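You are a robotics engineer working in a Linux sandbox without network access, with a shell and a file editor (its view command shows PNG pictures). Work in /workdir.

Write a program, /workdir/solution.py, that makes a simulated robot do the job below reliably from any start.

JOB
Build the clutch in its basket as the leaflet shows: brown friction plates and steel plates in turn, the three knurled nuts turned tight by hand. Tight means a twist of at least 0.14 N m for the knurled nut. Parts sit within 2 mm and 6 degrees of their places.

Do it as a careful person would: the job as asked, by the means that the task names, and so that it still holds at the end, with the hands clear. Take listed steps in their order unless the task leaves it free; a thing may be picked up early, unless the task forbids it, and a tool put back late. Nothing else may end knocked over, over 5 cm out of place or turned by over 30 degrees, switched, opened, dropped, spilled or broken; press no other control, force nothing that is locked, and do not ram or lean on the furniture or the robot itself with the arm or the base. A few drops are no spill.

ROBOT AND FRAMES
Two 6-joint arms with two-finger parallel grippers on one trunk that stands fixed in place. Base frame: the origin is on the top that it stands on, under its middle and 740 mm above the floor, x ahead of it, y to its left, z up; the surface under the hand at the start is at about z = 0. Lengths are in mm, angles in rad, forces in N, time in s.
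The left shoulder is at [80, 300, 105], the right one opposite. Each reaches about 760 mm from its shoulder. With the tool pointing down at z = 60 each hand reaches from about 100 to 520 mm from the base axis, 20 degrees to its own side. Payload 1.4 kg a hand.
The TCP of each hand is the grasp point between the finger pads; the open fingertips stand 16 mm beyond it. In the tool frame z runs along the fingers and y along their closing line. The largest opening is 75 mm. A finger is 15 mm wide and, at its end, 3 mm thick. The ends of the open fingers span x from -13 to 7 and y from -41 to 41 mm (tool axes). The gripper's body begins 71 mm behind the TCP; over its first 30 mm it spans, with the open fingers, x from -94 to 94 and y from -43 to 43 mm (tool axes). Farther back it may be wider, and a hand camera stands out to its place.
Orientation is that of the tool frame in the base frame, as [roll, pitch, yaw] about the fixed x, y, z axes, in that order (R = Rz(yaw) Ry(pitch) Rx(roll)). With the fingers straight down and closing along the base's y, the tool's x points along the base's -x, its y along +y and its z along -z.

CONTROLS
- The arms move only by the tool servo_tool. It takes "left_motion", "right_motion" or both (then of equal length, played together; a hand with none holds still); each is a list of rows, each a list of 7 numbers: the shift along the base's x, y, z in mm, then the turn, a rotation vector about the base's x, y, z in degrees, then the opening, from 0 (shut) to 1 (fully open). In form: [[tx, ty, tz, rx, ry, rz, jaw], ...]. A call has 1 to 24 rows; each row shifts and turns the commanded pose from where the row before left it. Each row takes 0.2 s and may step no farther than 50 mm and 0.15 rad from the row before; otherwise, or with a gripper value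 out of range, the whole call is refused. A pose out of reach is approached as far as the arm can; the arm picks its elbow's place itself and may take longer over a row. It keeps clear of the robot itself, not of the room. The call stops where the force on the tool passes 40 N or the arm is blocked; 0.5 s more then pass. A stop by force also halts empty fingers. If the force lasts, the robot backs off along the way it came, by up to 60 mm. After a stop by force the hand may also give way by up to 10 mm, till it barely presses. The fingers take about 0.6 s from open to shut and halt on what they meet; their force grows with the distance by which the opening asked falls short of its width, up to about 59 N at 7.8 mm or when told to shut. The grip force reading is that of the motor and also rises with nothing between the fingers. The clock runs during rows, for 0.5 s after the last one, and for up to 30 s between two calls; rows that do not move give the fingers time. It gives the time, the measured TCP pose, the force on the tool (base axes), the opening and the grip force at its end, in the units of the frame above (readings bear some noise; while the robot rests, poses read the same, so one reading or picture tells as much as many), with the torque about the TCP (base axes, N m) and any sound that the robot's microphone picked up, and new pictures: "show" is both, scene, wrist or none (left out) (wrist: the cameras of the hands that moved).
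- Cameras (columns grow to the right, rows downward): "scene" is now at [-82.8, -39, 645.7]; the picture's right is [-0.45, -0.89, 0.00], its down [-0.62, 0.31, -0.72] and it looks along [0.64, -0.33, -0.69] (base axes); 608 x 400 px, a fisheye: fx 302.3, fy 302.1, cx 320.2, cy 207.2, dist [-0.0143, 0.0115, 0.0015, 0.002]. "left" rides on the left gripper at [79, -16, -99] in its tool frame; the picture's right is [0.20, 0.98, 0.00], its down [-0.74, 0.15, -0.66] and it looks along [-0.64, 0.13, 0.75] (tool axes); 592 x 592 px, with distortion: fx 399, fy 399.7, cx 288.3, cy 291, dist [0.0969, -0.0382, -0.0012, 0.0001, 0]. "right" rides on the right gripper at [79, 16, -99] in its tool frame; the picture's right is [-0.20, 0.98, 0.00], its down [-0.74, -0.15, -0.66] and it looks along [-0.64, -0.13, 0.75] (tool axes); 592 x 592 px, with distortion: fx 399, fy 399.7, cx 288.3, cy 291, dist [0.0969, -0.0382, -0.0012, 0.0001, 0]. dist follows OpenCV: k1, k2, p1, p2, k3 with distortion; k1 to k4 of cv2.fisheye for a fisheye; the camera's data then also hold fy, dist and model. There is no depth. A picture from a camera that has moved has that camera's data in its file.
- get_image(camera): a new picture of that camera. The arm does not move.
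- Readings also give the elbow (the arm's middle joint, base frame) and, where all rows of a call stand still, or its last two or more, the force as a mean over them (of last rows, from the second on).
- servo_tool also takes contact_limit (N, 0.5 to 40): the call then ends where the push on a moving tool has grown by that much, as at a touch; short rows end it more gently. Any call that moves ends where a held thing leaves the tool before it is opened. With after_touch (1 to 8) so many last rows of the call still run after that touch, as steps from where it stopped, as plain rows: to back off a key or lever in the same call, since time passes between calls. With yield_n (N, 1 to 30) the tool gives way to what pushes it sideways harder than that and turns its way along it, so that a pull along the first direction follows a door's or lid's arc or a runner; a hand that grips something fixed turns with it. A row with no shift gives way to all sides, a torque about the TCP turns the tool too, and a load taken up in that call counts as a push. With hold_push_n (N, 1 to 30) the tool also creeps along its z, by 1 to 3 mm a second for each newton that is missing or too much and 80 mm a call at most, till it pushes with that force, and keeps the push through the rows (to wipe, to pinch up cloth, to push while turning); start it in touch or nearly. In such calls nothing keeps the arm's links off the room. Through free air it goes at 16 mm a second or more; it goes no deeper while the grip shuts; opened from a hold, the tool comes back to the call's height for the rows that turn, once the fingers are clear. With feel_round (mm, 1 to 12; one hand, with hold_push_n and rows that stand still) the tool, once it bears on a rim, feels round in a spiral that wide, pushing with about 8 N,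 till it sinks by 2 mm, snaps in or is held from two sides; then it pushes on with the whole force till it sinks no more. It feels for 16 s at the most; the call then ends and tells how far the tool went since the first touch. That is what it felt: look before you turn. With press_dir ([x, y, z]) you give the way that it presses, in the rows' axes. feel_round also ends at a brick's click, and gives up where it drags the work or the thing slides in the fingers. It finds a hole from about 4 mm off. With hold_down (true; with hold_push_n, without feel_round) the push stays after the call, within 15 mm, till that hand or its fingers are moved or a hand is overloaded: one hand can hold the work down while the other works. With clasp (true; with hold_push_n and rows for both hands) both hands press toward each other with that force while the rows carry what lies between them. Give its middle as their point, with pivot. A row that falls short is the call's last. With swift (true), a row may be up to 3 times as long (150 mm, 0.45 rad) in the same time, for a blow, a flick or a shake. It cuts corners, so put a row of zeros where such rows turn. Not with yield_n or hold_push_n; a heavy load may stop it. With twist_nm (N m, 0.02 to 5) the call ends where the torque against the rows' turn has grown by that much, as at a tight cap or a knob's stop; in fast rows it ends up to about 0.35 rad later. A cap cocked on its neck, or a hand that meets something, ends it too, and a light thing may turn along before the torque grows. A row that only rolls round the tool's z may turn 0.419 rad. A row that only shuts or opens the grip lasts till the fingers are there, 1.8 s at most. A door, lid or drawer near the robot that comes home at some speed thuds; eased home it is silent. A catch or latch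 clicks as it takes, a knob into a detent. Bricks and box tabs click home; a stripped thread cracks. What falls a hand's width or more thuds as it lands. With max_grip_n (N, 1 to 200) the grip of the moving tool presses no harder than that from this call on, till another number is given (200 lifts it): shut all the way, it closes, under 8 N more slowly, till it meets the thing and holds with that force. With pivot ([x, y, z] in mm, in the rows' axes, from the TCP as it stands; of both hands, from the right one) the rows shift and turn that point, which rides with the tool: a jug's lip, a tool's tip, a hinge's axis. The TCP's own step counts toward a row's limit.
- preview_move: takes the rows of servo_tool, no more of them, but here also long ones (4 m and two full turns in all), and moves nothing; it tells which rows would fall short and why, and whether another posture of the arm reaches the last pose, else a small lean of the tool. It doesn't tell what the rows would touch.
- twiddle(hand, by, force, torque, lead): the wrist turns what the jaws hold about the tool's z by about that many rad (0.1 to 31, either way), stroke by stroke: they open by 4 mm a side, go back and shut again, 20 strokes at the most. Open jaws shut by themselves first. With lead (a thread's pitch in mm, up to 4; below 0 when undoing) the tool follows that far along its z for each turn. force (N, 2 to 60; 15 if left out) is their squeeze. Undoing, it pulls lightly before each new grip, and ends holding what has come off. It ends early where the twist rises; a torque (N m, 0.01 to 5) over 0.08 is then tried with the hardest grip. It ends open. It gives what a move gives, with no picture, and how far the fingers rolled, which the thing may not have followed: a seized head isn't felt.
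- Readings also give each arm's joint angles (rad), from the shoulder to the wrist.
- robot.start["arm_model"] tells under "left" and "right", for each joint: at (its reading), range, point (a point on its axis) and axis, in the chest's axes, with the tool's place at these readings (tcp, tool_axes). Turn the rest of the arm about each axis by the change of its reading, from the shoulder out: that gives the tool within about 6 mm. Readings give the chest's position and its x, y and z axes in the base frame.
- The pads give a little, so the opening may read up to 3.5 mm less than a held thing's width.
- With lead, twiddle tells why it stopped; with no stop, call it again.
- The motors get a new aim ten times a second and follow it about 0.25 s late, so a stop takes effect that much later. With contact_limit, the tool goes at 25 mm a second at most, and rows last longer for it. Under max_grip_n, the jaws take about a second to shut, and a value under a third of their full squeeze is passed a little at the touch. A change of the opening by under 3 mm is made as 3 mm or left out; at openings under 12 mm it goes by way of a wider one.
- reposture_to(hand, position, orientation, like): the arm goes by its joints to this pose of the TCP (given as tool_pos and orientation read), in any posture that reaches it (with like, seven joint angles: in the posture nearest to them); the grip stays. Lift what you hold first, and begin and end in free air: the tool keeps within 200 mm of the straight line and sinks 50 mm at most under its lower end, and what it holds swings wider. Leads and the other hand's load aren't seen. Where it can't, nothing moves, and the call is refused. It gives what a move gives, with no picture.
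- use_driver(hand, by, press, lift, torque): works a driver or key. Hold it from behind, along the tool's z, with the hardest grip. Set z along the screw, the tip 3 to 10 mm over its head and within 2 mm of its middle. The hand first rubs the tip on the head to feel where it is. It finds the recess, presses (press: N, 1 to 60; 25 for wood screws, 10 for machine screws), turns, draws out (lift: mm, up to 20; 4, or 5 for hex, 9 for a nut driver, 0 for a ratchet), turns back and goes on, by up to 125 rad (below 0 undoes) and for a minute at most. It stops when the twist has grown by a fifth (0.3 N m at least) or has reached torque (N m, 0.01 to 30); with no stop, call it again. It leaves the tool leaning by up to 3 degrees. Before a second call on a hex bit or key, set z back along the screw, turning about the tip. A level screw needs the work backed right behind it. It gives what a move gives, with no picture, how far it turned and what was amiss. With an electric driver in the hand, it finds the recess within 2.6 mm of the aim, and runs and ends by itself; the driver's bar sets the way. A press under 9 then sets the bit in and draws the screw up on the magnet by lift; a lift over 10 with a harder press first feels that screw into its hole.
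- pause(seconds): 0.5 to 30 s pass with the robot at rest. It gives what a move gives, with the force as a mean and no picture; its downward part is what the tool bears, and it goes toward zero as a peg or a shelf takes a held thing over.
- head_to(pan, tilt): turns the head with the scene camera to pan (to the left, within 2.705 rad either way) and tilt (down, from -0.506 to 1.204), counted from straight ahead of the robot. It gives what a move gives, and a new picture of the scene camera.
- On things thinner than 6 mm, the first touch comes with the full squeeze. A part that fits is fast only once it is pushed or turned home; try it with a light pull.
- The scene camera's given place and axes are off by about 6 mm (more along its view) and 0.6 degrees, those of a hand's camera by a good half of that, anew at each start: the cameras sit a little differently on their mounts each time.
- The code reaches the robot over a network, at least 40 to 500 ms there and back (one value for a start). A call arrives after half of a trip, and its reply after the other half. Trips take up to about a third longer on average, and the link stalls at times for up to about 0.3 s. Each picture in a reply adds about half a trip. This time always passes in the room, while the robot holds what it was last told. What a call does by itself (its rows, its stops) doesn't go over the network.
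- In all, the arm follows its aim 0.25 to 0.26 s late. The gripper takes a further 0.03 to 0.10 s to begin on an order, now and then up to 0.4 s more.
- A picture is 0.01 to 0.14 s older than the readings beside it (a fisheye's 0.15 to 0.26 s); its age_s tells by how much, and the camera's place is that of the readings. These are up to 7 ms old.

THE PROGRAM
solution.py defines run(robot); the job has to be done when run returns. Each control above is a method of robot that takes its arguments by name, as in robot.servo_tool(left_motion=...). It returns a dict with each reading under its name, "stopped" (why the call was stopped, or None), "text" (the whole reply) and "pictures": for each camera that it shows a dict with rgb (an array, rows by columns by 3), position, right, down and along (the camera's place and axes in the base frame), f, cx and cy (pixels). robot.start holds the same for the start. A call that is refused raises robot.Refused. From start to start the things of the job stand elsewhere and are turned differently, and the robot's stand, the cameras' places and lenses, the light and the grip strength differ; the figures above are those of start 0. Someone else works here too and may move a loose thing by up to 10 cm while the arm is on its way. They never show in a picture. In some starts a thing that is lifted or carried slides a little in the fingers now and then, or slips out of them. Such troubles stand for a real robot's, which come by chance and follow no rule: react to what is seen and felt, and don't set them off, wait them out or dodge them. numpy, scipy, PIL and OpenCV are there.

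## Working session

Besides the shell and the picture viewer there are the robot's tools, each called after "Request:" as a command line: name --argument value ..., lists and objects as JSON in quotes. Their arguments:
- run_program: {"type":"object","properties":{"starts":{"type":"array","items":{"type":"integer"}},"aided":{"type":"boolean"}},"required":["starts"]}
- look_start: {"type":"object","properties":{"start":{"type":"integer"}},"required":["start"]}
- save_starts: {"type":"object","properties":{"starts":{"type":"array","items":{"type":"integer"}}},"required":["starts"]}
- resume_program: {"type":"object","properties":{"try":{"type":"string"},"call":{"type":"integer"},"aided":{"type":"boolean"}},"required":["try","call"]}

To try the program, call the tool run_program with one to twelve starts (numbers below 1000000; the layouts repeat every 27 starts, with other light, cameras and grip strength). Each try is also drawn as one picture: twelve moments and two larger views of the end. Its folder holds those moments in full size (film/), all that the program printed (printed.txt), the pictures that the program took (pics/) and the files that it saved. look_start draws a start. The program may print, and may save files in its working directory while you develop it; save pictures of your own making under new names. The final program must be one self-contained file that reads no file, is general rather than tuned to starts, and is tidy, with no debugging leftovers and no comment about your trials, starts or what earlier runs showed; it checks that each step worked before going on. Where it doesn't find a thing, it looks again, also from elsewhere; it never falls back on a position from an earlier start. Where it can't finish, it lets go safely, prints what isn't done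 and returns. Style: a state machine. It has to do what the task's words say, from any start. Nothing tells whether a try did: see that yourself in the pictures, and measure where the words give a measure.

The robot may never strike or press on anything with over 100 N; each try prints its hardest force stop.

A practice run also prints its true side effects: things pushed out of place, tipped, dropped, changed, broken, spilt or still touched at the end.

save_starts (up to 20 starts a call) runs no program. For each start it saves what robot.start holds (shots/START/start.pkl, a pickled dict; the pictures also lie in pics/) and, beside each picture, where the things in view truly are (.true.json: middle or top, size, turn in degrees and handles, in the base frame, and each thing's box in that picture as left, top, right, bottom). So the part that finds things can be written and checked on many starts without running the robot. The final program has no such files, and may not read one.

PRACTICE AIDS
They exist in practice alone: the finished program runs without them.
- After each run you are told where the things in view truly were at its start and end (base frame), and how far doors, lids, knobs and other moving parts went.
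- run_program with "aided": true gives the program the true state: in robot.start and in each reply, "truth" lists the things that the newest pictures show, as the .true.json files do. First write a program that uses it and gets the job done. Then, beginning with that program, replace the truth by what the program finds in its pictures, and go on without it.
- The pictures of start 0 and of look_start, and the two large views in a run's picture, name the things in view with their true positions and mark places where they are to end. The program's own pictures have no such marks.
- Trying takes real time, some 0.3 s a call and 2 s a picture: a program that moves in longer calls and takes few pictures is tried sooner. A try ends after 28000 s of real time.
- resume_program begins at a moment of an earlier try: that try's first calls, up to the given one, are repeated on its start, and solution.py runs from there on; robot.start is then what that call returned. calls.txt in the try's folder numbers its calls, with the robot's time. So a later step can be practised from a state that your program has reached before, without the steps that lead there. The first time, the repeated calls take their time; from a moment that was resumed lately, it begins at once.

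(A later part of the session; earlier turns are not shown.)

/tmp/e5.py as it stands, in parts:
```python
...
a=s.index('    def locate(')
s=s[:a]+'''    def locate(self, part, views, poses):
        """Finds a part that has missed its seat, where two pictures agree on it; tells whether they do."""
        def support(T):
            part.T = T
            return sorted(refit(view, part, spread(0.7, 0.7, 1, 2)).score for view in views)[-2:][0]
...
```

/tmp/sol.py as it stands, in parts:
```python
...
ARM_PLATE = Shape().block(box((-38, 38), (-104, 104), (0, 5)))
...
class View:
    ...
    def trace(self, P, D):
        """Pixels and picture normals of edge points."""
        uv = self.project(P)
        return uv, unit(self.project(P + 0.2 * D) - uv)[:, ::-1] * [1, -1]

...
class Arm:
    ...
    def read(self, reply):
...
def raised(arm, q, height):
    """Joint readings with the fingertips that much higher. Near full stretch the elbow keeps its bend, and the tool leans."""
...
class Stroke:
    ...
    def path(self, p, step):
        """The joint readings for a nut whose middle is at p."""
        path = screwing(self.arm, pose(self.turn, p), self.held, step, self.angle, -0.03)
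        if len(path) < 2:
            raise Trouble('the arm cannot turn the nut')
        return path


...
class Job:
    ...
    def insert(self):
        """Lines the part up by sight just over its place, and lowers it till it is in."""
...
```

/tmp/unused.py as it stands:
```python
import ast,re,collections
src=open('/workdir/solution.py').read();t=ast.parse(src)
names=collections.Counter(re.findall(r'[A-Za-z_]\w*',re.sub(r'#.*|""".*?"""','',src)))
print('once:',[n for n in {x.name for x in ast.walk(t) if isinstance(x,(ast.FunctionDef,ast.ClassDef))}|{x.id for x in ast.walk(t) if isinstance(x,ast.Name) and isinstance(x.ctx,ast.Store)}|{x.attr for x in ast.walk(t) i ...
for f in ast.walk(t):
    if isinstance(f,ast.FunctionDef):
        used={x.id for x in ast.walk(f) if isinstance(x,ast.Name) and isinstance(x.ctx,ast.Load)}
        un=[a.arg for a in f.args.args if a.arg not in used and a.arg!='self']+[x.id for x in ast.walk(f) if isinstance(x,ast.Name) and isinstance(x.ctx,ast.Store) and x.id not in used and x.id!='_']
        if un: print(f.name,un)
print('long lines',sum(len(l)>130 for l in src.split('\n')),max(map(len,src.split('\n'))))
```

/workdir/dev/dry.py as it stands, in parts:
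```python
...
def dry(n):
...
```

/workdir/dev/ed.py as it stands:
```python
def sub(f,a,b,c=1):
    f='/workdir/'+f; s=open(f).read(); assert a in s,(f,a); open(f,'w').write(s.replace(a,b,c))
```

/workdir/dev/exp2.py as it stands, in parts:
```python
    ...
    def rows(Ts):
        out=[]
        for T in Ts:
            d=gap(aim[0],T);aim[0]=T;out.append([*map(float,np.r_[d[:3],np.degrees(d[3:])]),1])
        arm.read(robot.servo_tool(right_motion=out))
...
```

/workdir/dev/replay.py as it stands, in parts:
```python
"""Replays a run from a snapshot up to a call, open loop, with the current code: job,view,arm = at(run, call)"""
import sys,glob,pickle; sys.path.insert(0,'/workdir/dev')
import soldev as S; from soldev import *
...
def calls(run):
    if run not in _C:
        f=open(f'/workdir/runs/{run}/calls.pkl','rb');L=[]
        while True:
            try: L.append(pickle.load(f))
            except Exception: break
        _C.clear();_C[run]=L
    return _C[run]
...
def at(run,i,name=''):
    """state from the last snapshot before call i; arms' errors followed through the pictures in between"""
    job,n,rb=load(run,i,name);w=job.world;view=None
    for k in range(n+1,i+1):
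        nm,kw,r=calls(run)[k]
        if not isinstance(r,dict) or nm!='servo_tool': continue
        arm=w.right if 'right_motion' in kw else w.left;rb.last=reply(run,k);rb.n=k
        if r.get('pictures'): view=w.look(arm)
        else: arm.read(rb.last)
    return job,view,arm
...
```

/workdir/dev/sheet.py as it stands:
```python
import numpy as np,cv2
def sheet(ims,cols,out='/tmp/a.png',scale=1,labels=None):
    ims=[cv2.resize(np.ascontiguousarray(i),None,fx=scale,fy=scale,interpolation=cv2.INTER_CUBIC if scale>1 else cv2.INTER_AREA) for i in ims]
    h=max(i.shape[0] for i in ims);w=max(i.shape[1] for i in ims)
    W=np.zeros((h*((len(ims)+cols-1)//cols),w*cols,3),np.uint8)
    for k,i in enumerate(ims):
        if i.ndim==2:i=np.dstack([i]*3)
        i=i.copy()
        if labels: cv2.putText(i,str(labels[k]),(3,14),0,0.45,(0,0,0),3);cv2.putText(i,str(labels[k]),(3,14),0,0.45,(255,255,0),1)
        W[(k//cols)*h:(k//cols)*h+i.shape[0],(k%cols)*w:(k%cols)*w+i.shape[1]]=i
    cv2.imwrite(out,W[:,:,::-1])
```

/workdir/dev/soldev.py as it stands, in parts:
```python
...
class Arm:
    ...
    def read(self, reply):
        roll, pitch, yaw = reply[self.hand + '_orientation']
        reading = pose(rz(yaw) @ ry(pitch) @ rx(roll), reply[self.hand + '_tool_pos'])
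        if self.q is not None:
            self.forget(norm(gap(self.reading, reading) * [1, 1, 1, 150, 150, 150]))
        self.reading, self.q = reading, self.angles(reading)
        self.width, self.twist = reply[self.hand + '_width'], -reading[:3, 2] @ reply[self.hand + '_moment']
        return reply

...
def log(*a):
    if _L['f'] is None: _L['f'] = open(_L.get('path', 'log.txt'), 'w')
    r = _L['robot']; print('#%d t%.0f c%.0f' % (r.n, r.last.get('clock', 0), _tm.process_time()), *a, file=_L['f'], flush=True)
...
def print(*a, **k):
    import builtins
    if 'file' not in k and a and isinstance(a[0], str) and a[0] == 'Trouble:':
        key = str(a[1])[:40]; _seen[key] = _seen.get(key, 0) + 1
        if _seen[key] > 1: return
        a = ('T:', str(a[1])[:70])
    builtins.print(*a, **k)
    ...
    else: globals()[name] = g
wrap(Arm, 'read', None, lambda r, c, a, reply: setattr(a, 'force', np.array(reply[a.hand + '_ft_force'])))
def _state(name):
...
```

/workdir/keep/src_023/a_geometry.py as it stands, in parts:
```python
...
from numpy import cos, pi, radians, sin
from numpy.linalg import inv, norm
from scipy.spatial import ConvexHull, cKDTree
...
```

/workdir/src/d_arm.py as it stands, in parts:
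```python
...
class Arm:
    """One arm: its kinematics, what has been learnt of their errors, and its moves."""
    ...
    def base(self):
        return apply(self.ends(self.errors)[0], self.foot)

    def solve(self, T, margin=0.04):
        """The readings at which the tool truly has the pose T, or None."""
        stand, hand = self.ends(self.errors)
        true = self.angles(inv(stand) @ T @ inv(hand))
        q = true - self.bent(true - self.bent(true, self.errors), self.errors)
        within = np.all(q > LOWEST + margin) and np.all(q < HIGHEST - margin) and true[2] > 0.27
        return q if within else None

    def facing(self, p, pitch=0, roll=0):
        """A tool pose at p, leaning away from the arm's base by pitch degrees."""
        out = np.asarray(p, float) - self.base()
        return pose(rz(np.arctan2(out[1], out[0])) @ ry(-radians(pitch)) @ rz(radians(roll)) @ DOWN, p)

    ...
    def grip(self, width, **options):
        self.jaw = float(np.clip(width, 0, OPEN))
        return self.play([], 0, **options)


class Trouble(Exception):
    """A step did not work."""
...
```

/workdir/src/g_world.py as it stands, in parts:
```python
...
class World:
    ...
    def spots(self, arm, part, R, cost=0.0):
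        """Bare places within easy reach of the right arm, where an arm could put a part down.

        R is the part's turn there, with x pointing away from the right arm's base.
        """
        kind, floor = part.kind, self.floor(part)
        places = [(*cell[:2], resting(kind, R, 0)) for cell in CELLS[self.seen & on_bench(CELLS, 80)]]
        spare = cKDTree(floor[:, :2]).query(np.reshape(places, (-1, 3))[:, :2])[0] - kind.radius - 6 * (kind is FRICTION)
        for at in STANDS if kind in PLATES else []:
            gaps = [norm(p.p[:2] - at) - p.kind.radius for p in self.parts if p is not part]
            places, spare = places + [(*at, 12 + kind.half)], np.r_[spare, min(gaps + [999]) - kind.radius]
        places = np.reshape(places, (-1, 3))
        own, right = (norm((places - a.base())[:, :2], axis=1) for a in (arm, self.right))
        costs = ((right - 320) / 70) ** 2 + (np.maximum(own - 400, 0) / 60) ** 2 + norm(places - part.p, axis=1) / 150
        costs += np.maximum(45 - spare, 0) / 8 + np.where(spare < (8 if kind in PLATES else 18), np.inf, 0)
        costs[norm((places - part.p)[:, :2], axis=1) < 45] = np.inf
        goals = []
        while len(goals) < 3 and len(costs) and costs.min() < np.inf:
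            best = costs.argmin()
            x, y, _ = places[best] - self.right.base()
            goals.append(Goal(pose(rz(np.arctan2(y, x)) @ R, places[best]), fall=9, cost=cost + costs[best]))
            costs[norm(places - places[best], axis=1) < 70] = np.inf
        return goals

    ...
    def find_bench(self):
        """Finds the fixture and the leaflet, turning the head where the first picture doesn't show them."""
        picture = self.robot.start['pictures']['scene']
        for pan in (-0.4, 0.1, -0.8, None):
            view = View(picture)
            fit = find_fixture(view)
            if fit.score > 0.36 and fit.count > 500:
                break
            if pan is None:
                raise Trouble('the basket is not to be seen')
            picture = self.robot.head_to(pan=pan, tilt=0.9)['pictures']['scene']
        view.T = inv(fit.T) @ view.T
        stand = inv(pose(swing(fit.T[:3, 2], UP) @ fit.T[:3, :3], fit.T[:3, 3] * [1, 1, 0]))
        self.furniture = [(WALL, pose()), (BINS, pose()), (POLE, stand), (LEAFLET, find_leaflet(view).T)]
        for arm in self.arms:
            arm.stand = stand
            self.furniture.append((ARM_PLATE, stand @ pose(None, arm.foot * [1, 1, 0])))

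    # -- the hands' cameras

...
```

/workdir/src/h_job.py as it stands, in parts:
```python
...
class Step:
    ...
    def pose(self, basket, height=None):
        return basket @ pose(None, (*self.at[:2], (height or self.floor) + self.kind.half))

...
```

View /tmp/a.png

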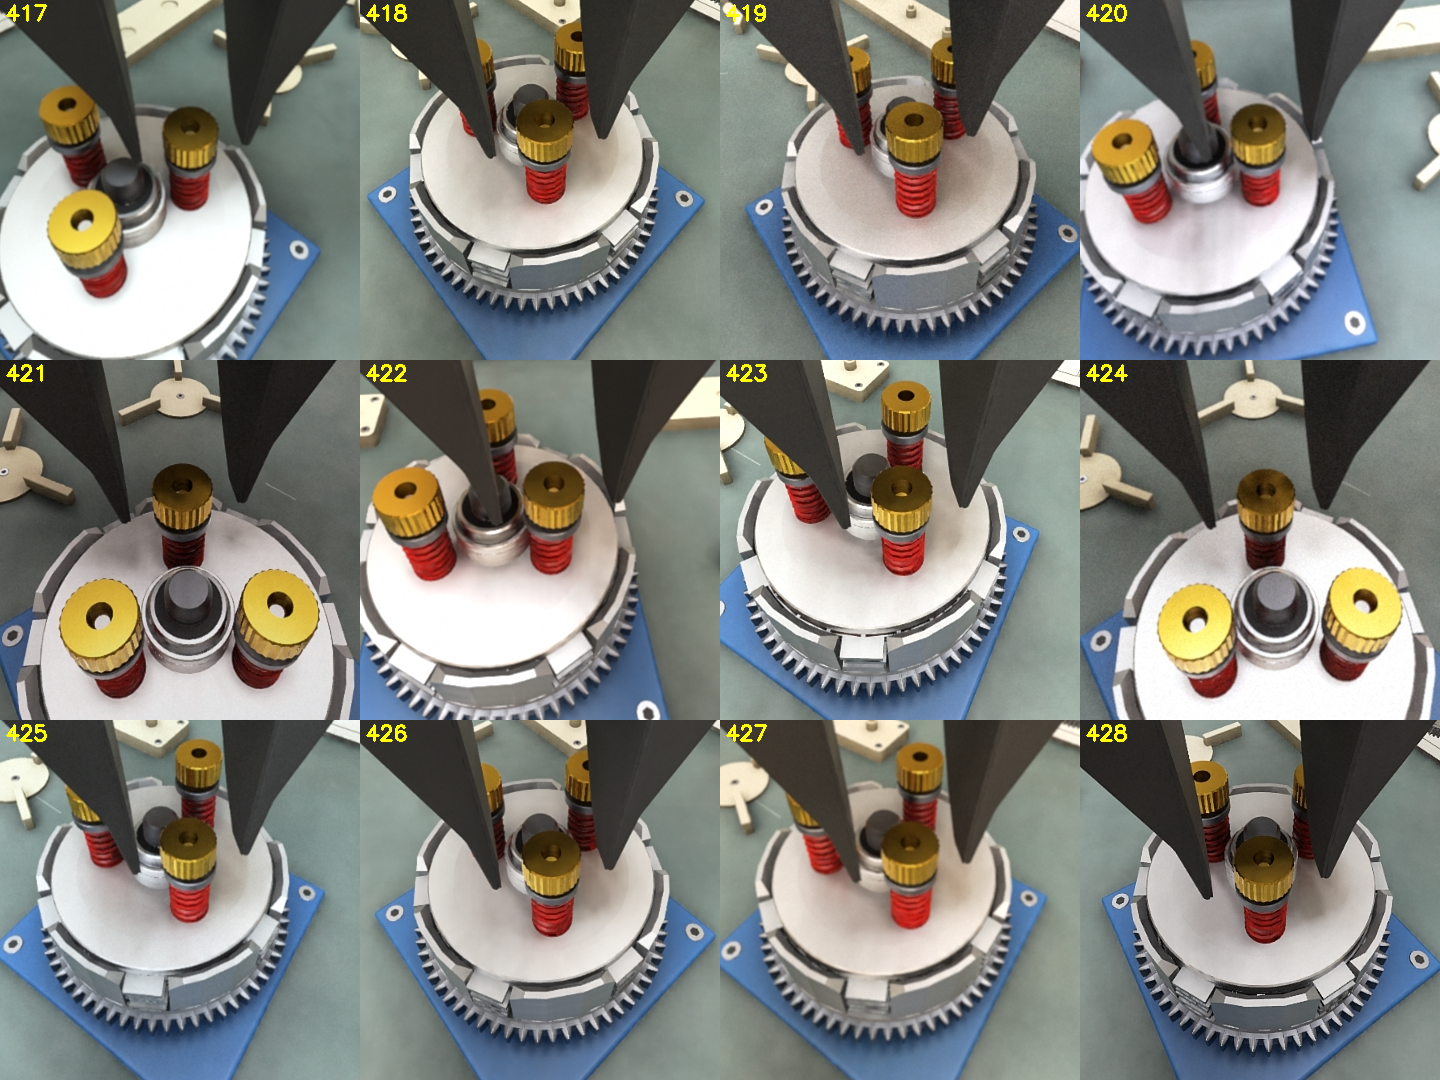

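View /tmp/b.png

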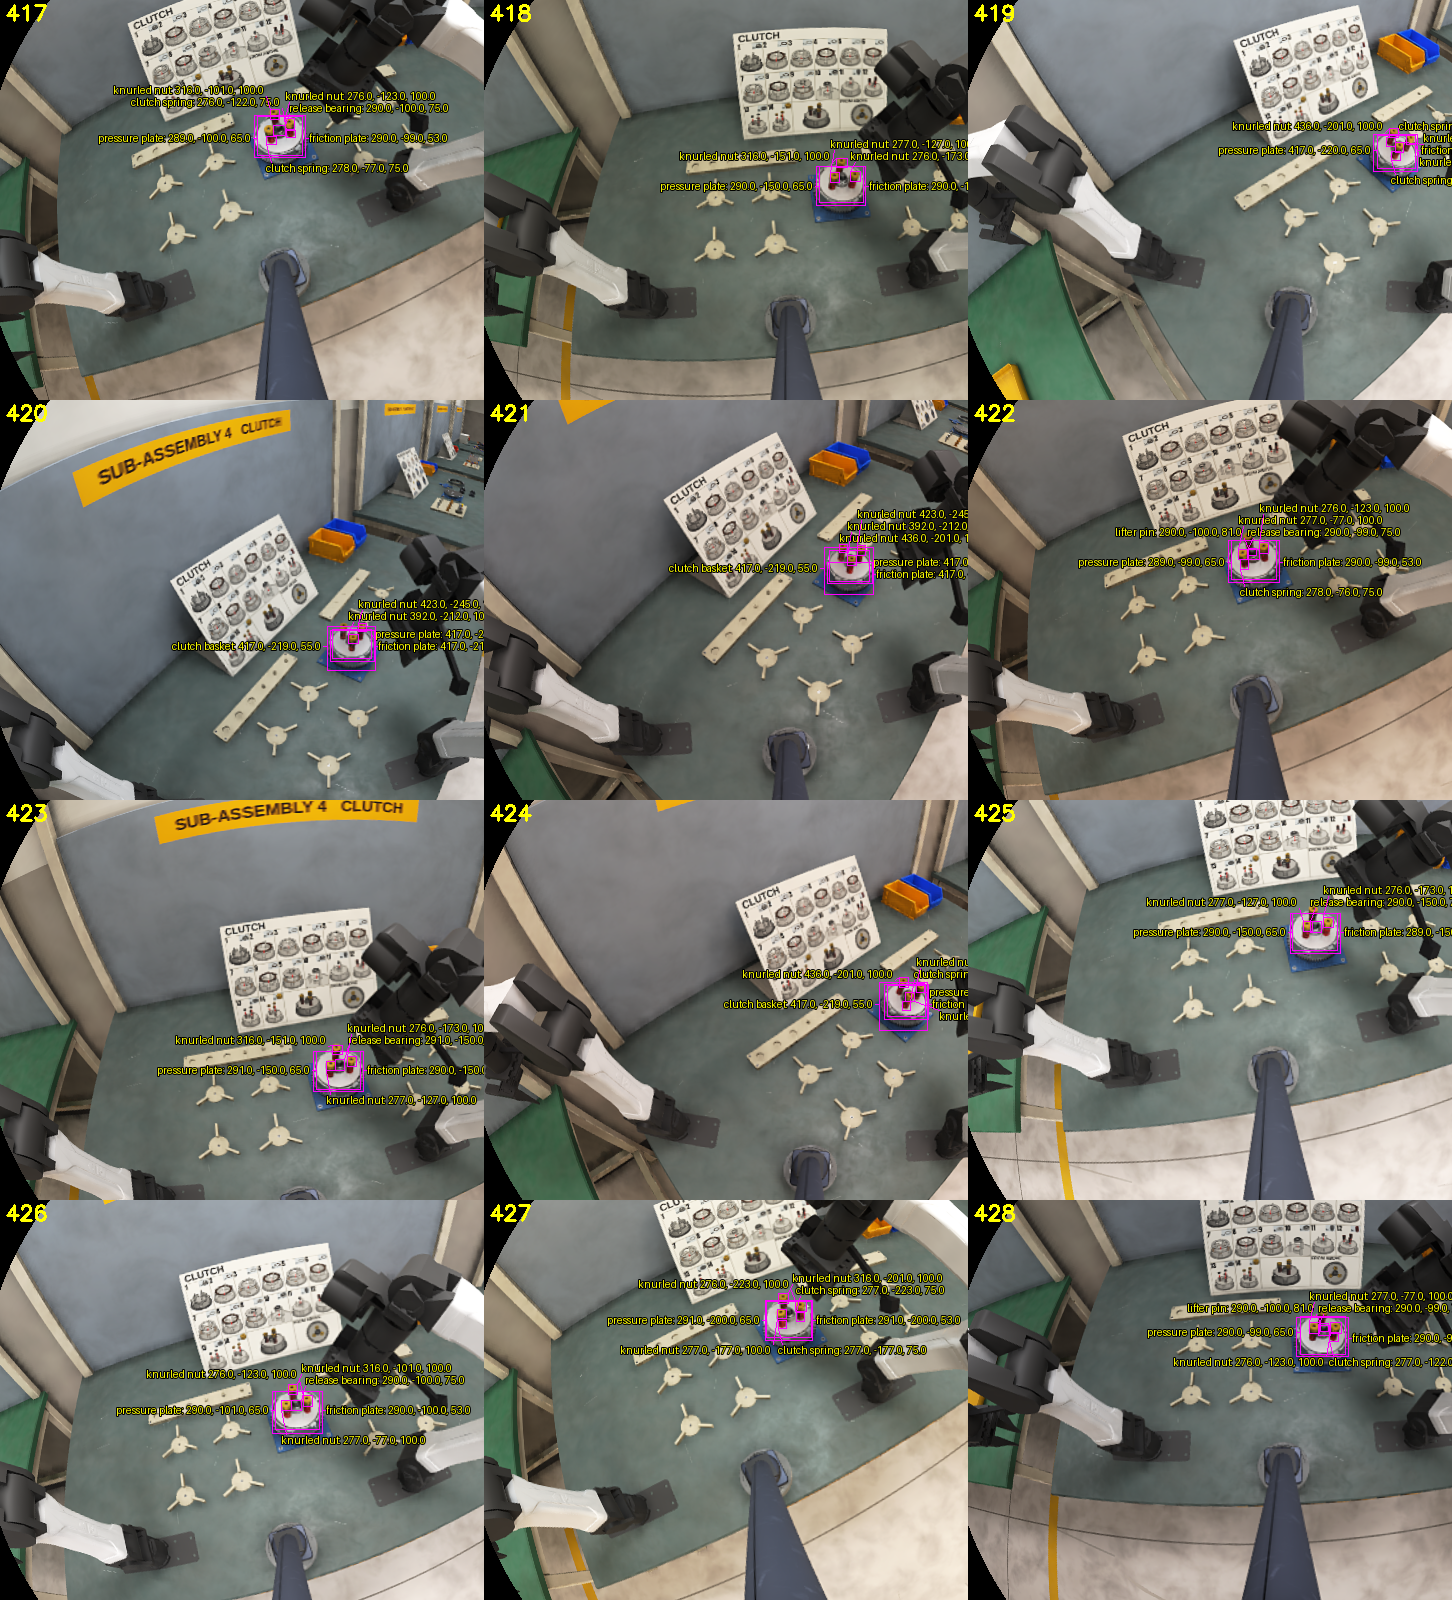

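```bash
cd /workdir && cat runs/02[78]_*/printed.txt | sort | uniq -c; echo; cat runs/02[0345]_*/log.txt | grep TROUBLE | sed -E 's/.*TROUBLE //' | sort | uniq -c | sort -rn | head -30; echo; for f in runs/02[45]_*/log.txt; do grep -B4 "did not get round" $f | grep -v kit | sed -E "s/^/${f:9:8} /" | cut -c1-200 | grep -E "grasp|CUT|TROUBLE"; done | head -90
```

```text
      2 Trouble: the fingers did not get round the friction plate
      3 Trouble: the fingers did not get round the knurled nut
      1 Trouble: the fingers did not get round the lifter pin
      1 Trouble: the fingers did not get round the pressure plate
      3 Trouble: the fingers did not get round the spring
      4 Trouble: the fingers did not get round the steel plate
      1 Trouble: the nut has not taken its thread
      3 Trouble: the steel plate is not in the fingers as it should be

     32 there is no way to take the lifter pin
      8 the fingers did not get round the steel plate
      6 the fingers did not get round the knurled nut
      5 the friction plate is not in the fingers as it should be
      4 the spring retainer has slid in the fingers
      4 the right arm finds no free way
      4 the fingers did not get round the lifter pin
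      4 the fingers did not get round the friction plate
      2 the spring does not go into its place
      2 the right arm did not get through: stopped in row 4 (right hand): the held thing left the tool; the commanded pose is now the measured one
      2 the release bearing does not go into its place
      2 the nut is not to be seen on its stud
      2 the nut has not taken its thread
      2 the nut does not get tight
      2 the left arm finds no free way
      1 the steel plate is not in the fingers as it should be
      1 the spring is not in the fingers as it should be
      1 the spring has slid in the fingers
      1 the right arm did not get through: stopped in row 3 (right hand): the held thing left the tool; the commanded pose is now the measured one
      1 the right arm did not get through: row 1 (row 1: joint 4 at its end (1 is at the shoulder); short by 10.0 mm and 0.017 rad)
      1 the pressure plate has slid in the fingers
      1 the pressure plate does not go into its place
      1 the nut does not run down its stud
      1 the lifter pin is not in the fingers as it should be
      1 the friction plate does not sit in its place
      1 the fingers missed the lifter pin
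      1 the fingers missed the knurled nut
      1 the fingers did not get round the spring retainer
      1 the fingers did not get round the spring
      1 the fingers did not get round the pressure plate

start159 #46 t120 c32 == grasp S(30.1,165.0,13.0 t0 y12)s2.0TRUE(30.4,164.8,13.0 t0 y-78 z[12.0, 14.0]) 
start159 #51 t128 c32 !! TROUBLE the fingers did not get round the steel plate
start169 #119 t249 c61 == grasp S(-110.3,-305.2,12.6 t0 y4)s2.1TRUE(-110.3,-305.5,13.0 t0 y-86 z[12.0, 14.0]) 
start169 #124 t256 c61 !! TROUBLE the fingers did not get round the steel plate
start173 #132 t297 c80 == grasp F(29.8,304.6,14.2 t0 y42)s1.6TRUE(30.0,305.0,14.0 t0 y-108 z[12.0, 15.0]) 
start173 #136 t304 c80 !! TROUBLE the fingers did not get round the friction plate
start177 #324 t654 c109 == grasp nut(152.5,43.7,7.0 t0 y1)s2.2TRUE(152.0,43.1,7.0 t0 y42 z[0.0, 14.0]) 
start177 #329 t660 c109 !! TROUBLE the fingers did not get round the knurled nut
start181 #84 t210 c84 == grasp S(30.1,-165.2,12.8 t0 y20)s2.0TRUE(29.7,-165.5,13.0 t0 y-70 z[12.0, 14.0]) 
start181 #89 t220 c84 !! TROUBLE the fingers did not get round the steel plate
start181 #562 t1276 c323 == grasp pin(-190.0,-90.6,7.5 t90 y-68)s2.1TRUE(-189.5,-90.5,7.0 t90 y-68 z[-3.0, 18.0]) 
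start181 #566 t1283 c323 !! TROUBLE the fingers did not get round the lifter pin
start235 #116 t252 c78 == grasp S(-110.2,-305.1,12.8 t0 y4)s2.0TRUE(-110.3,-305.5,13.0 t0 y-86 z[12.0, 14.0]) 
start235 #120 t262 c78 !! TROUBLE the fingers did not get round the steel plate
start201 #97 t223 c51 == grasp F(29.7,304.4,14.2 t0 y42)s1.7TRUE(30.0,305.0,14.0 t0 y-108 z[12.0, 15.0]) 
start201 #101 t230 c51 !! TROUBLE the fingers did not get round the friction plate
start203 #137 t362 c100 == grasp S(-110.4,-305.1,12.6 t0 y4)s2.0TRUE(-110.3,-305.5,13.0 t0 y-86 z[12.0, 14.0]) 
start203 #142 t370 c100 !! TROUBLE the fingers did not get round the steel plate
start230 #618 t1080 c111 == grasp nut(181.9,-217.5,7.1 t1 y-1)s2.7TRUE(190.0,-212.7,7.0 t0 y-111 z[0.0, 14.0]) 
start230 #622 t1084 c111 !! TROUBLE the fingers did not get round the knurled nut
start257 #575 t1032 c148 == grasp nut(183.6,-217.9,7.1 t1 y0)s2.7TRUE(194.3,-214.0,7.0 t0 y-111 z[0.0, 14.0]) 
start257 #579 t1036 c148 !! TROUBLE the fingers did not get round the knurled nut
start262 #559 t1176 c231 == grasp pin(-129.6,-50.4,7.5 t90 y-145)s2.2TRUE(-129.4,-50.2,7.0 t90 y125 z[-3.0, 18.0]) 
start262 #563 t1181 c231 !! TROUBLE the fingers did not get round the lifter pin
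start289 #540 t1230 c187 == grasp pin(-133.4,-45.8,7.5 t90 y-54)s2.2TRUE(-133.6,-46.0,7.0 t90 y-54 z[-1.0, 16.0]) 
start289 #544 t1236 c187 !! TROUBLE the fingers did not get round the lifter pin
start289 #611 t1384 c201 == grasp pin(-170.1,-67.4,7.5 t90 y-149)s2.2TRUE(-169.7,-67.9,8.0 t90 y-62 z[-1.0, 16.0]) 
start289 #615 t1389 c201 !! TROUBLE the fingers did not get round the lifter pin
```

```bash
cd /workdir && cat > /tmp/g1.py <<'E'
import sys,re,glob; sys.path.insert(0,'/workdir/dev')
from replay import *
for f in sorted(glob.glob('/workdir/runs/02[345]_*/log.txt')):
    run=f.split('/')[-2];L=open(f).read().split('\n')
    for i,l in enumerate(L):
        if 'did not get round' in l:
            g=next(x for x in L[i::-1] if '== grasp' in x);a,b=int(g.split()[0][1:]),int(l.split()[0][1:])
            pl=next(x for x in L[i::-1] if ' plan ' in x)
            print(run,g.split('grasp')[1][:40],'|',re.sub(r'.*s\d\.\d ','',pl)[:110])
            C=calls(run)
            for k in range(a+1,b+1):
                nm,kw,r=C[k];h='right' if 'right_motion' in kw else 'left';rows=np.array(kw[h+'_motion']);p0=np.array(C[k-1][2][h+'_tool_pos']);p1=np.array(r[h+'_tool_pos'])
                print('    ',k,'cmd',np.round(rows[:,:3].sum(0),1),'went',np.round(p1-p0,1),'F',r[h+'_ft_force'],r['stopped'] or '')
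E
python /tmp/g1.py 2>&1 | head -130
```

```text
023_start132  nut(79.6,-228.8,7.1 t2 y-4)s2.4  | r cost 35.8 slant 36 w20 held [ 4.65  0.   14.62] q [-0.04  0.9   1.05  0.61  1.6   0.1 ] -> spot (-50.0,230.0
     509 cmd [  0.4   0.4 -36.8] went [  1.9  -0.1 -38.5] F [1.1, -0.3, 0.5] 
     510 cmd [-0.7  1.1 -1.1] went [-1.7  1.6 -3.2] F [8.4, -1.4, 2.1] 
     511 cmd [  0.2   0.  -12.5] went [  0.3  -0.2 -11.7] F [-4.5, -0.5, 0.8] 
     512 cmd [-0.   0.1  1.5] went [-0.2  0.2 -1.4] F [0.4, -0.3, 1.0] 
     513 cmd [ 0.2 -0.   2. ] went [-0.5  0.   0.1] F [-10.6, 0.2, -0.5] 
023_start134  spr(222.5,343.6,13.7 t1 y1)s2.5  | r cost 16.2 slant 41 w17 held [ 8.67  0.   18.53] q [ 0.78  1.09  0.65  0.68  1.61 -0.02] -> seat (-13.3,22.9,
     235 cmd [ -3.2   1.5 -31.7] went [ -2.    2.2 -31.4] F [-10.7, -11.6, -2.3] 
     236 cmd [-0.8  0.8 -1.5] went [-0.4  1.1 -1.2] F [-2.4, -2.4, -0.7] 
     237 cmd [ -0.3   0.  -13.2] went [ -1.1  -0.2 -15. ] F [-3.2, -4.5, -0.7] 
     238 cmd [0.2 0.2 1.7] went [1.4 0.5 3.1] F [10.2, 10.0, 3.2] 
     239 cmd [-0.7 -0.2 -0.7] went [-1.8  0.  -4.7] F [1.5, 1.0, -0.3] 
023_start144  S(-109.8,-305.4,12.5 t0 y4)s2.1TRUE(-11 | r cost 1.9 slant 0 w16 held [ 0.5 43.  15.3] q [-1.06 -0.33  2.48  1.    1.58  0.4 ] -> seat (0.0,0.0,60.5 t0 
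     82 cmd [ -0.9  -1.3 -39.3] went [ -1.6  -1.9 -39. ] F [0.9, -0.1, 1.4] 
     83 cmd [ -0.2  -0.1 -11.4] went [ -0.5   0.  -12.8] F [0.0, 1.2, 0.6] 
     84 cmd [0.2 0.  1.2] went [ 0.2  1.  -0.1] F [0.0, -4.1, 0.5] 
     85 cmd [ 0.1 -0.6  1. ] went [-0.7  0.1  0. ] F [-0.4, 1.2, -1.0] 
023_start146  S(30.2,165.2,12.8 t0 y12)s2.1TRUE(30.0, | r cost 1.8 slant 0 w16 held [ 0.5 43.  15.3] q [0.88 0.91 0.89 1.29 1.58 0.05] -> seat (0.0,0.0,60.5 t0 y0)
     97 cmd [  0.9   0.1 -39.6] went [  1.8   0.6 -40.7] F [7.2, 9.0, 1.0] 
     98 cmd [ -0.3  -0.3 -11.3] went [ -0.9  -0.5 -11.8] F [1.0, 1.9, 0.4] 
     99 cmd [-0.1 -0.2  1.3] went [-1.6 -0.2 -0.5] F [7.2, 9.5, 0.9] 
     100 cmd [ 1.  -0.1  1.3] went [ 1.6 -1.4 -0.1] F [0.1, 0.0, -0.9] 
023_start146  F(29.7,304.6,14.1 t0 y42)s1.8TRUE(30.0, | r cost 12.2 slant 30 w19 held [ 4.75 48.   16.03] q [1.07 0.84 1.03 0.71 1.74 0.21] -> seat (0.0,0.0,64.0 t0 y
     155 cmd [  0.8  -1.1 -40.3] went [  0.3  -1.6 -44.6] F [2.8, 4.4, 0.6] 
     156 cmd [ 0.3  0.  -8.2] went [-1.2  0.5 -7.5] F [-3.2, -8.1, -0.7] 
     157 cmd [ 1.1 -0.2  1.7] went [ 2.1 -1.   0.5] F [2.2, 4.9, 0.1] 
     158 cmd [-0.3  0.4  1. ] went [ 0.3 -0.3 -0.3] F [-4.3, -7.2, -1.7] 
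024_start159  S(30.1,165.0,13.0 t0 y12)s2.0TRUE(30.4, | r cost 2.8 slant 0 w16 held [ 0.5 43.  15.3] q [ 0.61  0.58  1.46  1.17  1.6  -0.31] -> seat (0.0,0.0,60.5 t0 
     47 cmd [ -1.5   1.  -39. ] went [ -2.1  -0.1 -39. ] F [2.7, 0.9, 2.3] 
     48 cmd [-0.3  1.2 -1. ] went [-0.9  0.6 -2.3] F [-2.6, -1.3, -0.1] 
     49 cmd [  0.1   0.5 -10.6] went [  1.    2.2 -10.3] F [-0.6, -1.4, 0.7] 
     50 cmd [-0.5 -0.9  1.3] went [-1.1 -1.1 -0.5] F [0.3, 0.7, 0.1] 
     51 cmd [ 0.3 -0.1  1.3] went [-0.7 -1.   0.4] F [-6.4, -4.3, -2.1] 
024_start169  S(-110.3,-305.2,12.6 t0 y4)s2.1TRUE(-11 | r cost 5.1 slant 0 w16 held [ 0.5 43.  15.3] q [-0.47  0.93  0.86  1.33  1.58  1.88] -> seat (0.0,0.0,60.5 t0 
     120 cmd [  0.1  -0.9 -36.6] went [  1.    0.3 -35.9] F [-8.8, 3.0, -1.4] 
     121 cmd [-1.  -1.2 -0.1] went [-0.8 -2.6  0.2] F [0.5, 0.6, 1.5] 
     122 cmd [ -0.2   0.2 -10.9] went [ -0.4   0.5 -12.4] F [5.2, -3.1, 1.3] 
     123 cmd [-0.2  0.2  1.8] went [-0.9 -0.4 -0.2] F [-5.9, 3.3, -3.4] 
     124 cmd [0.4 0.5 1.6] went [0.3 0.7 0.8] F [1.3, -1.1, -0.6] 
024_start173  F(29.8,304.6,14.2 t0 y42)s1.6TRUE(30.0, | r cost 12.2 slant 30 w19 held [ 4.75 48.   16.03] q [1.08 0.83 1.06 0.69 1.74 0.2 ] -> seat (0.0,0.0,64.0 t0 y
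     133 cmd [ -0.4   0.2 -40.7] went [ -0.7   1.1 -43.3] F [5.1, 9.7, 1.9] 
     134 cmd [ 0.3 -0.1 -8.8] went [ 1.1 -0.6 -9.4] F [0.7, 2.1, 0.6] 
     135 cmd [-0.1  0.1  1.8] went [-0.5 -0.1  0.2] F [-2.5, -4.5, -0.7] 
     136 cmd [0.3 0.2 1.3] went [-0.9  0.4  0.4] F [-5.5, -12.3, -2.6] 
024_start177  nut(152.5,43.7,7.0 t0 y1)s2.2TRUE(152.0 | r cost 1.6 slant 0 w20 held [ 0.5  0.  13.5] q [ 0.56  0.96  0.82  1.31  1.57 -1.19] -> seat (26.4,0.1,107.3 t
     325 cmd [  1.    1.7 -29.9] went [  1.7   0.9 -30.5] F [-11.2, -6.2, -2.2] 
     326 cmd [-0.9  1.  -0.7] went [-1.3  1.3 -1.7] F [-10.7, -7.2, -2.9] 
     327 cmd [  0.4   0.3 -17.1] went [ -0.1   2.8 -16.8] F [-11.2, -8.3, -1.5] 
     328 cmd [ 0.1 -1.7  1. ] went [ 0.  -2.  -1.2] F [3.2, 1.8, 0.4] 
     329 cmd [ 0.1 -0.3  1.5] went [-0.6 -0.1 -1.3] F [3.9, 2.5, 0.3] 
024_start181  S(30.1,-165.2,12.8 t0 y20)s2.0TRUE(29.7 | r cost 2.2 slant 0 w16 held [ 0.5 43.  15.3] q [-0.16  0.91  0.89  1.3   1.56  0.78] -> seat (0.0,0.0,60.5 t0 
     85 cmd [  2.4  -0.6 -37.5] went [  3.6  -1.5 -33.7] F [-3.7, 0.7, 0.8] 
     86 cmd [-0.3 -0.1 -2.1] went [ 0.5  0.2 -2.3] F [0.1, 0.1, 1.0] 
     87 cmd [ -0.3  -0.2 -11. ] went [ -0.5  -1.5 -13.3] F [8.0, -0.6, 0.8] 
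     88 cmd [-0.6  0.8  2.1] went [-1.2  1.5 -0.3] F [2.9, -0.6, -0.3] 
     89 cmd [ 0.3 -0.2  2. ] went [-0.9  0.   1.3] F [-0.2, -0.2, -1.0] 
024_start181  pin(-190.0,-90.6,7.5 t90 y-68)s2.1TRUE( | r cost 67.5 slant 49 w15 held [ 8.27  0.   16.45] q [-0.9   0.56  1.86  1.05  0.95  0.95] -> spot (-230.0,-130
     563 cmd [ -1.3   0.5 -26.5] went [ -1.8   0.5 -27.6] F [2.6, -2.2, -1.0] 
     564 cmd [ -0.3  -0.2 -20. ] went [  0.   -0.9 -10.7] F [-0.5, 1.8, 6.8] 
     565 cmd [-0.1  0.7 -5.4] went [1.2 0.7 0.1] F [0.6, -1.6, 10.0] 
     566 cmd [-0.9  0.2 -5.8] went [-0.1 -0.5 -0.4] F [0.5, -1.8, 11.8] 
024_start235  S(-110.2,-305.1,12.8 t0 y4)s2.0TRUE(-11 | r cost 3.9 slant 0 w16 held [ 0.5 43.  15.3] q [-0.48  0.89  0.92  1.28  1.57  1.8 ] -> seat (0.0,0.0,60.5 t0 
     117 cmd [ -2.   -0.2 -37.5] went [ -5.2   1.7 -37.8] F [9.9, -5.0, 1.8] 
     118 cmd [ -0.1  -0.5 -11.2] went [ -0.2  -0.6 -12.5] F [1.5, -0.5, -0.4] 
     119 cmd [-0.1 -0.3  1.5] went [0.8 0.1 0.4] F [10.6, -6.2, 0.7] 
     120 cmd [-0.6 -0.4  0.9] went [-1.2 -1.  -0.9] F [5.3, -2.4, -0.4] 
025_start201  F(29.7,304.4,14.2 t0 y42)s1.7TRUE(30.0, | r cost 12.2 slant 30 w19 held [ 4.75 48.   16.03] q [1.03 0.84 1.03 0.76 1.7  0.3 ] -> seat (0.0,0.0,64.0 t0 y
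     98 cmd [ -0.3   0.2 -39.7] went [ -0.4   0.3 -42. ] F [5.8, 9.3, 1.0] 
     99 cmd [ 0.3 -0.1 -8.5] went [ 0.9  0.3 -8.5] F [6.0, 10.4, 1.3] 
     100 cmd [ 0.1 -0.6  1.9] went [-0.2 -0.3 -0.1] F [2.1, 2.7, 0.3] 
     101 cmd [ 0.2 -0.4  1.6] went [-0.2 -1.   0.1] F [-0.9, 0.1, -1.5] 
025_start203  S(-110.4,-305.1,12.6 t0 y4)s2.0TRUE(-11 | r cost 5.3 slant 8 w16 held [-0.59 43.   15.91] q [-0.5   0.95  0.84  1.38  1.44  1.73] -> seat (0.0,0.0,60.5 
     138 cmd [  5.1  -2.8 -37.3] went [  7.3  -4.9 -35.8] F [-10.3, 6.4, -1.5] 
     139 cmd [-1.8  0.7 -1.5] went [-1.7  0.5 -2.3] F [0.1, -0.3, -0.7] 
     140 cmd [-0.2  0.1 -9.9] went [-1.3 -0.1 -6.7] F [-10.7, 6.2, -1.3] 
     141 cmd [ 0.1  0.5 -1.3] went [ 0.2  0.3 -3.7] F [1.0, -0.7, 0.2] 
     142 cmd [0.1 0.3 0.9] went [ 0.   0.2 -0.1] F [-1.0, 0.2, 0.2] 
025_start230  nut(181.9,-217.5,7.1 t1 y-1)s2.7TRUE(19 | r cost 37.8 slant 45 w20 held [ 5.32  0.   14.15] q [ 0.08  1.13  0.67  0.61  1.57 -0.02] -> spot (-130.0,-50.
     619 cmd [  0.7   1.8 -31. ] went [  1.2   1.8 -30. ] F [4.9, 0.6, 0.6] 
     620 cmd [ -0.5   0.3 -11.2] went [ -0.8   0.2 -11.8] F [-11.7, -0.9, -0.9] 
     621 cmd [-0.5  0.1  1.2] went [-0.9  0.4 -2. ] F [1.3, 0.4, -0.5] 
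     622 cmd [ 0.2 -0.1  2.2] went [-1.2  0.4  0.3] F [-13.0, -1.1, -2.0] 
025_start257  nut(183.6,-217.9,7.1 t1 y0)s2.7TRUE(194 | r cost 42.2 slant 49 w20 held [ 5.44  0.   13.99] q [ 0.09  1.08  0.81  0.46  1.57 -0.02] -> spot (-130.0,-50.
     576 cmd [ -4.   -0.5 -31.7] went [ -4.7  -1.  -32.7] F [1.6, -0.4, 1.6] 
     577 cmd [ -0.1   0.3 -10.9] went [-0.2  0.4 -7.7] F [0.8, 0.9, 1.3] 
     578 cmd [-0.1 -0.1 -1.5] went [ 1.2 -0.2 -3.8] F [-0.4, -0.5, 0.7] 
     579 cmd [-0.8  0.1  0.8] went [-1.4 -0.3 -2.1] F [7.6, 1.0, 0.4] 
025_start262  pin(-129.6,-50.4,7.5 t90 y-145)s2.2TRUE | r cost 67.5 slant 49 w15 held [ 8.27  0.   16.45] q [-0.66  0.54  1.9   1.04  0.94  0.94] -> spot (-190.0,-90.
     560 cmd [ -1.1   1.2 -27.5] went [ -1.4   0.2 -26.5] F [1.4, -0.8, 0.6] 
     561 cmd [ -0.3  -0.2 -20.6] went [ -0.1  -1.  -13.3] F [-2.3, 2.1, 7.5] 
     562 cmd [-0.1  0.5 -4.8] went [ 0.7  0.9 -0.3] F [1.3, -3.1, 6.5] 
     563 cmd [-0.7 -0.  -4.9] went [ 0.  -0.7 -0.1] F [-1.2, -0.7, 12.4] 
025_start289  pin(-133.4,-45.8,7.5 t90 y-54)s2.2TRUE( | r cost 67.5 slant 49 w15 held [ 8.27  0.   16.45] q [-0.67  0.54  1.89  1.06  0.96  0.92] -> spot (-190.0,-90.
     541 cmd [ -1.6   0.7 -27.9] went [ -1.4   1.6 -27.5] F [-3.2, 3.2, 1.7] 
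     542 cmd [ -0.2  -0.4 -20.2] went [ -0.1  -1.1 -11.4] F [-0.6, -0.8, 5.8] 
     543 cmd [ 0.   0.4 -5.2] went [1.6 0.4 0. ] F [-0.1, -2.3, 11.3] 
     544 cmd [-1.1  0.1 -5.5] went [-0.2 -0.9 -0.4] F [-2.5, 2.0, 12.7] 
025_start289  pin(-170.1,-67.4,7.5 t90 y-149)s2.2TRUE | r cost 67.4 slant 49 w15 held [ 8.27  0.   16.45] q [-0.82  0.54  1.9   1.06  0.96  0.92] -> spot (-210.0,-110
     612 cmd [ -0.8  -0.2 -26.2] went [ -0.9   0.  -25.7] F [-0.4, -1.0, 1.1] 
     613 cmd [ -0.4  -0.4 -20.5] went [ -0.1  -0.8 -12.7] F [0.0, 1.4, 5.2] 
     614 cmd [-0.3  0.5 -5. ] went [ 0.4 -0.2 -0.5] F [0.6, -0.9, 8.4] 
     615 cmd [-0.6  0.6 -4.9] went [ 1.4 -0.5 -0.6] F [-0.8, 0.3, 11.6] 
```

```bash
cd /workdir && grep -n -E "\.right|\.left|right arm|q\[5\]|LinAlg" src/*.py; grep -n "solve(" src/h_job.py; cat dev/ed.py; grep -n -E "\.right|\.left" dev/trace.py dev/dry.py dev/replay.py dev/logproxy.py
```

```text
src/a_geometry.py:16:from numpy.linalg import LinAlgError, inv, norm
src/d_arm.py:41:        R = R @ rx(self.sign * (q[4] - pi / 2)) @ rz(self.sign * q[5])
src/e_plan.py:312:    return 0.5 * q[5] ** 2 + 2 * (q[4] - pi / 2) ** 2 + 40 * (near_limit ** 2).sum() + 50 * max(0.9 - q[2], 0) ** 2
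src/e_plan.py:324:        if q is None or (path and abs(q[5] - path[-1][5]) > 1):
src/g_world.py:68:        self.right, self.left = self.arms = Arm(robot, 'right'), Arm(robot, 'left')
src/g_world.py:99:        """Bare places within easy reach of the right arm, where an arm could put a part down.
src/g_world.py:101:        R is the part's turn there, with x pointing away from the right arm's base.
src/g_world.py:110:        own, right = (norm((places - a.base())[:, :2], axis=1) for a in (arm, self.right))
src/g_world.py:117:            x, y, _ = places[best] - self.right.base()
src/h_job.py:54:        self.arm = self.world.right
src/h_job.py:57:        self.mishaps = Trouble, robot.Refused, LinAlgError, QhullError, cv2.error
src/h_job.py:153:        goals = [step.goal(world.fixture.basket)] if due and (arm is world.right or part.kind is not NUT) else []
src/h_job.py:166:            bound = (best.cost if best else np.inf) - extra - 6 * (arm is world.left)
src/h_job.py:170:                    plan.cost += extra + 6 * (arm is world.left)
src/h_job.py:192:        self.engage(world.right)
src/h_job.py:196:        return self.survey if self.scan(self.world.right, 30) else self.choose
src/h_job.py:218:            reach = norm((part.p - world.right.base())[:2])
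src/h_job.py:238:                arm = min(world.arms, key=lambda a: norm((part.p - a.base())[:2]) - 200 * (a is world.right))
src/h_job.py:415:        arm.play([q for q in path[::-1] if q[5] < arm.q[5] - 0.05] or path[:1], swift=True)
src/h_job.py:426:        roll = arm.q[5]
src/h_job.py:428:        stopped, turned = arm.cut_short, arm.q[5] - roll
src/h_job.py:457:        world, arm, step = self.world, self.world.right, self.todo[0]
src/h_job.py:461:        q = min(self.stroke_path(height, 0.1), key=lambda q: abs(q[5] - arm.q[5]))
235:                arm.jaw, q = grip.loose, arm.solve(self.plan.take @ inv(grip.held), -0.05)
284:        q, arm.jaw = arm.solve(first, -0.05), 0.0
298:        q = arm.solve(tool, -0.05)
334:        self.travel(arm, raised(arm, arm.solve(plan.put @ inv(world.held)), height))
342:        q = arm.solve(put @ inv(world.held), -0.05)
def sub(f,a,b,c=1):
    f='/workdir/'+f; s=open(f).read(); assert a in s,(f,a); open(f,'w').write(s.replace(a,b,c))
dev/replay.py:31:        arm=w.right if 'right_motion' in kw else w.left;rb.last=reply(run,k);rb.n=k
```

```bash
cd /workdir && cat > /tmp/e4.py <<'E'
import sys; sys.path.insert(0,'/workdir/dev')
from ed import sub
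sub('src/a_geometry.py',"import LinAlgError, inv, norm","import inv, norm")
sub('src/h_job.py',"Trouble, robot.Refused, LinAlgError, QhullError, cv2.error","Trouble, robot.Refused, ValueError, IndexError, QhullError, cv2.error")
sub('dev/trace.py',"LinAlgError, QhullError","ValueError, IndexError, QhullError")
sub('src/d_arm.py','''    def facing(self, p, pitch=0, roll=0):''','''    def reach(self, T):
        """The readings for a pose that the arm is meant to take."""
        q = self.solve(T, -0.05)
        if q is None:
            raise Trouble('the %s arm cannot reach that far' % self.hand)
        return q

    def facing(self, p, pitch=0, roll=0):''')
sub('src/h_job.py',"arm.jaw, q = grip.loose, arm.solve(self.plan.take @ inv(grip.held), -0.05)","arm.jaw, q = grip.loose, arm.reach(self.plan.take @ inv(grip.held))")
sub('src/h_job.py',"arm.solve(first, -0.05)","arm.reach(first)")
sub('src/h_job.py',"q = arm.solve(tool, -0.05)","q = arm.reach(tool)")
sub('src/h_job.py',"raised(arm, arm.solve(plan.put @ inv(world.held)), height)","raised(arm, arm.reach(plan.put @ inv(world.held)), height)")
sub('src/h_job.py','''        q = arm.solve(put @ inv(world.held), -0.05)
        if q is None:
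            raise Trouble('the %s has slid in the fingers' % part.kind.name)
''','''        q = arm.reach(put @ inv(world.held))
''')
sub('src/g_world.py',"""        self.right, self.left = self.arms = Arm(robot, 'right'), Arm(robot, 'left')
""","""        self.arms = Arm(robot, 'right'), Arm(robot, 'left')
        self.main = self.arms[0]                # the arm nearer to the basket, which does most of the work
""")
sub('src/g_world.py',"easy reach of the right arm","easy reach of the main arm")
sub('src/g_world.py',"from the right arm's base","from the main arm's base")
sub('src/g_world.py',"own, right = (norm((places - a.base())[:, :2], axis=1) for a in (arm, self.right))","own, main = (norm((places - a.base())[:, :2], axis=1) for a in (arm, self.main))")
sub('src/g_world.py',"((right - 320) / 70)","((main - 320) / 70)")
sub('src/g_world.py',"self.right.base()","self.main.base()")
sub('src/g_world.py',"""            self.furniture.append((ARM_PLATE, stand @ pose(None, arm.foot * [1, 1, 0])))
""","""            self.furniture.append((ARM_PLATE, stand @ pose(None, arm.foot * [1, 1, 0])))
        self.main = min(self.arms, key=lambda arm: norm(arm.base()[:2]))
""")
s=open('src/h_job.py').read()
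s=s.replace('world.right','world.main').replace('arm is world.left','arm is not world.main')
open('src/h_job.py','w').write(s)
sub('src/h_job.py',"if q[5] < arm.q[5] - 0.05]","if arm.sign * (arm.q[5] - q[5]) > 0.05]")
sub('src/h_job.py',"arm.cut_short, arm.q[5] - roll","arm.cut_short, arm.sign * (arm.q[5] - roll)")
sub('dev/replay.py',"arm=w.right if 'right_motion' in kw else w.left","arm=w.arms['right_motion' not in kw]")
E
python /tmp/e4.py && ./build.sh && python /tmp/unused.py; cat dev/lay.py | head -20
cat > /tmp/drym.py <<'E'
"""dry run with the fixture moved to the left side"""
import sys; sys.path.insert(0,'/workdir/dev')
import dry as D; from dry import *
ff=S.find_fixture; fl=S.find_leaflet
def shifted(view):
    f=ff(view); view.T=pose(None,(0,400,0))@view.T; f.T=pose(None,(0,400,0))@f.T; return f
S.find_fixture=shifted
D.dry(int(sys.argv[1]))
E
timeout 550 python /tmp/drym.py 0 2>&1 | tail -5; grep -E "stroke|plan" /tmp/dry0.txt | cut -c1-120 | sed -n '1,6p;24,34p'
```

```text
once: []
long lines 0 129
import json,glob,numpy as np,sys
SH={'friction plate':'F','steel clutch plate':'S','clutch spring':'spr','release bearing':'bear','lifter pin':'pin','knurled nut':'nut','pressure plate':'PP','spring retainer':'ret'}
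def things(s):
    out=[]
    for f in glob.glob(f'/workdir/shots/{s}/pics/000_*.true.json'):
        for t in json.load(open(f))['things']:
            if not any(t['name']==o['name'] and t['centre']==o['centre'] for o in out): out.append(t)
    return out
if __name__=='__main__':
  for s in range(27):
    T=things(s);b=([t for t in T if 'basket' in t['name']]+[dict(centre=[417,-219] if s in(4,5,7,10,14,15,16,19,24) else [290,-999],yaw=-45 if s in(4,5,7,10,14,15,16,19,24) else -90)])[0];a=np.radians(b['yaw']+90);R=np.array([[np.cos(a),np.sin(a)],[-np.sin(a),np.cos(a)]])
    k=lambda t:R@(np.array(t['centre'][:2])-b['centre'][:2])
    o=[]
    for t in T:
        n=SH.get(t['name'],t['name'][:7]);c=t['centre'];r=np.hypot(c[0]-60,c[1]+300);l=np.hypot(c[0]-60,c[1]-300)
        if n=='leaflet': o.insert(0,'L(%d,%d,%d)'%(*k(t),t['yaw']-b['yaw']));continue
        if n not in SH.values(): continue
        if t['tilt']>6 or (r>590 and n not in('ret',)) or r<150: o.append('%s(%d,%d,%d t%d r%d l%d)'%(n,*k(t),c[2],t['tilt'],r,l))
    print(s,b['centre'][:2],len(T),' '.join(o))
No friction plate is to be found
Not done: 1 x friction plate, 1 x pressure plate, 1 x release bearing, 1 x lifter pin, 3 x spring, 3 x spring retainer, 3 x knurled nut
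0 todo 13 calls 818 pics 376 clock 1569 cpu 79
#25 t43 c10    plan F(37.6,288.3,14.0 t0 y0)s1.3 l cost 1.6 slant 0 w69 held [ 0.5  0.  12. ] q [-0.7   0.44  1.68  1.02
#42 t69 c14    plan S(33.2,-179.7,13.0 t0 y0)s1.5 l cost 1.9 slant 0 w16 held [  0.5 -43.   15.3] q [0.63 0.45 1.66 1.03
#58 t92 c18    plan F(-106.8,-179.2,14.0 t0 y0)s1.5 l cost 1.9 slant 0 w69 held [ 0.5  0.  12. ] q [ 1.26  0.25  1.95  0
#74 t120 c20    plan S(34.2,150.3,13.0 t0 y0)s1.5 l cost 1.7 slant 0 w16 held [  0.5 -43.   15.3] q [-0.34  0.26  1.92  
#90 t143 c23    plan F(-105.4,290.8,14.0 t0 y0)s1.6 l cost 1.5 slant 0 w69 held [ 0.5  0.  12. ] q [-1.04  0.12  2.1   0
#107 t168 c27    plan S(-107.3,-319.2,13.0 t0 y0)s1.8 l cost 1.7 slant 0 w16 held [  0.5 -43.   15.3] q [ 1.22  0.89  0.
```

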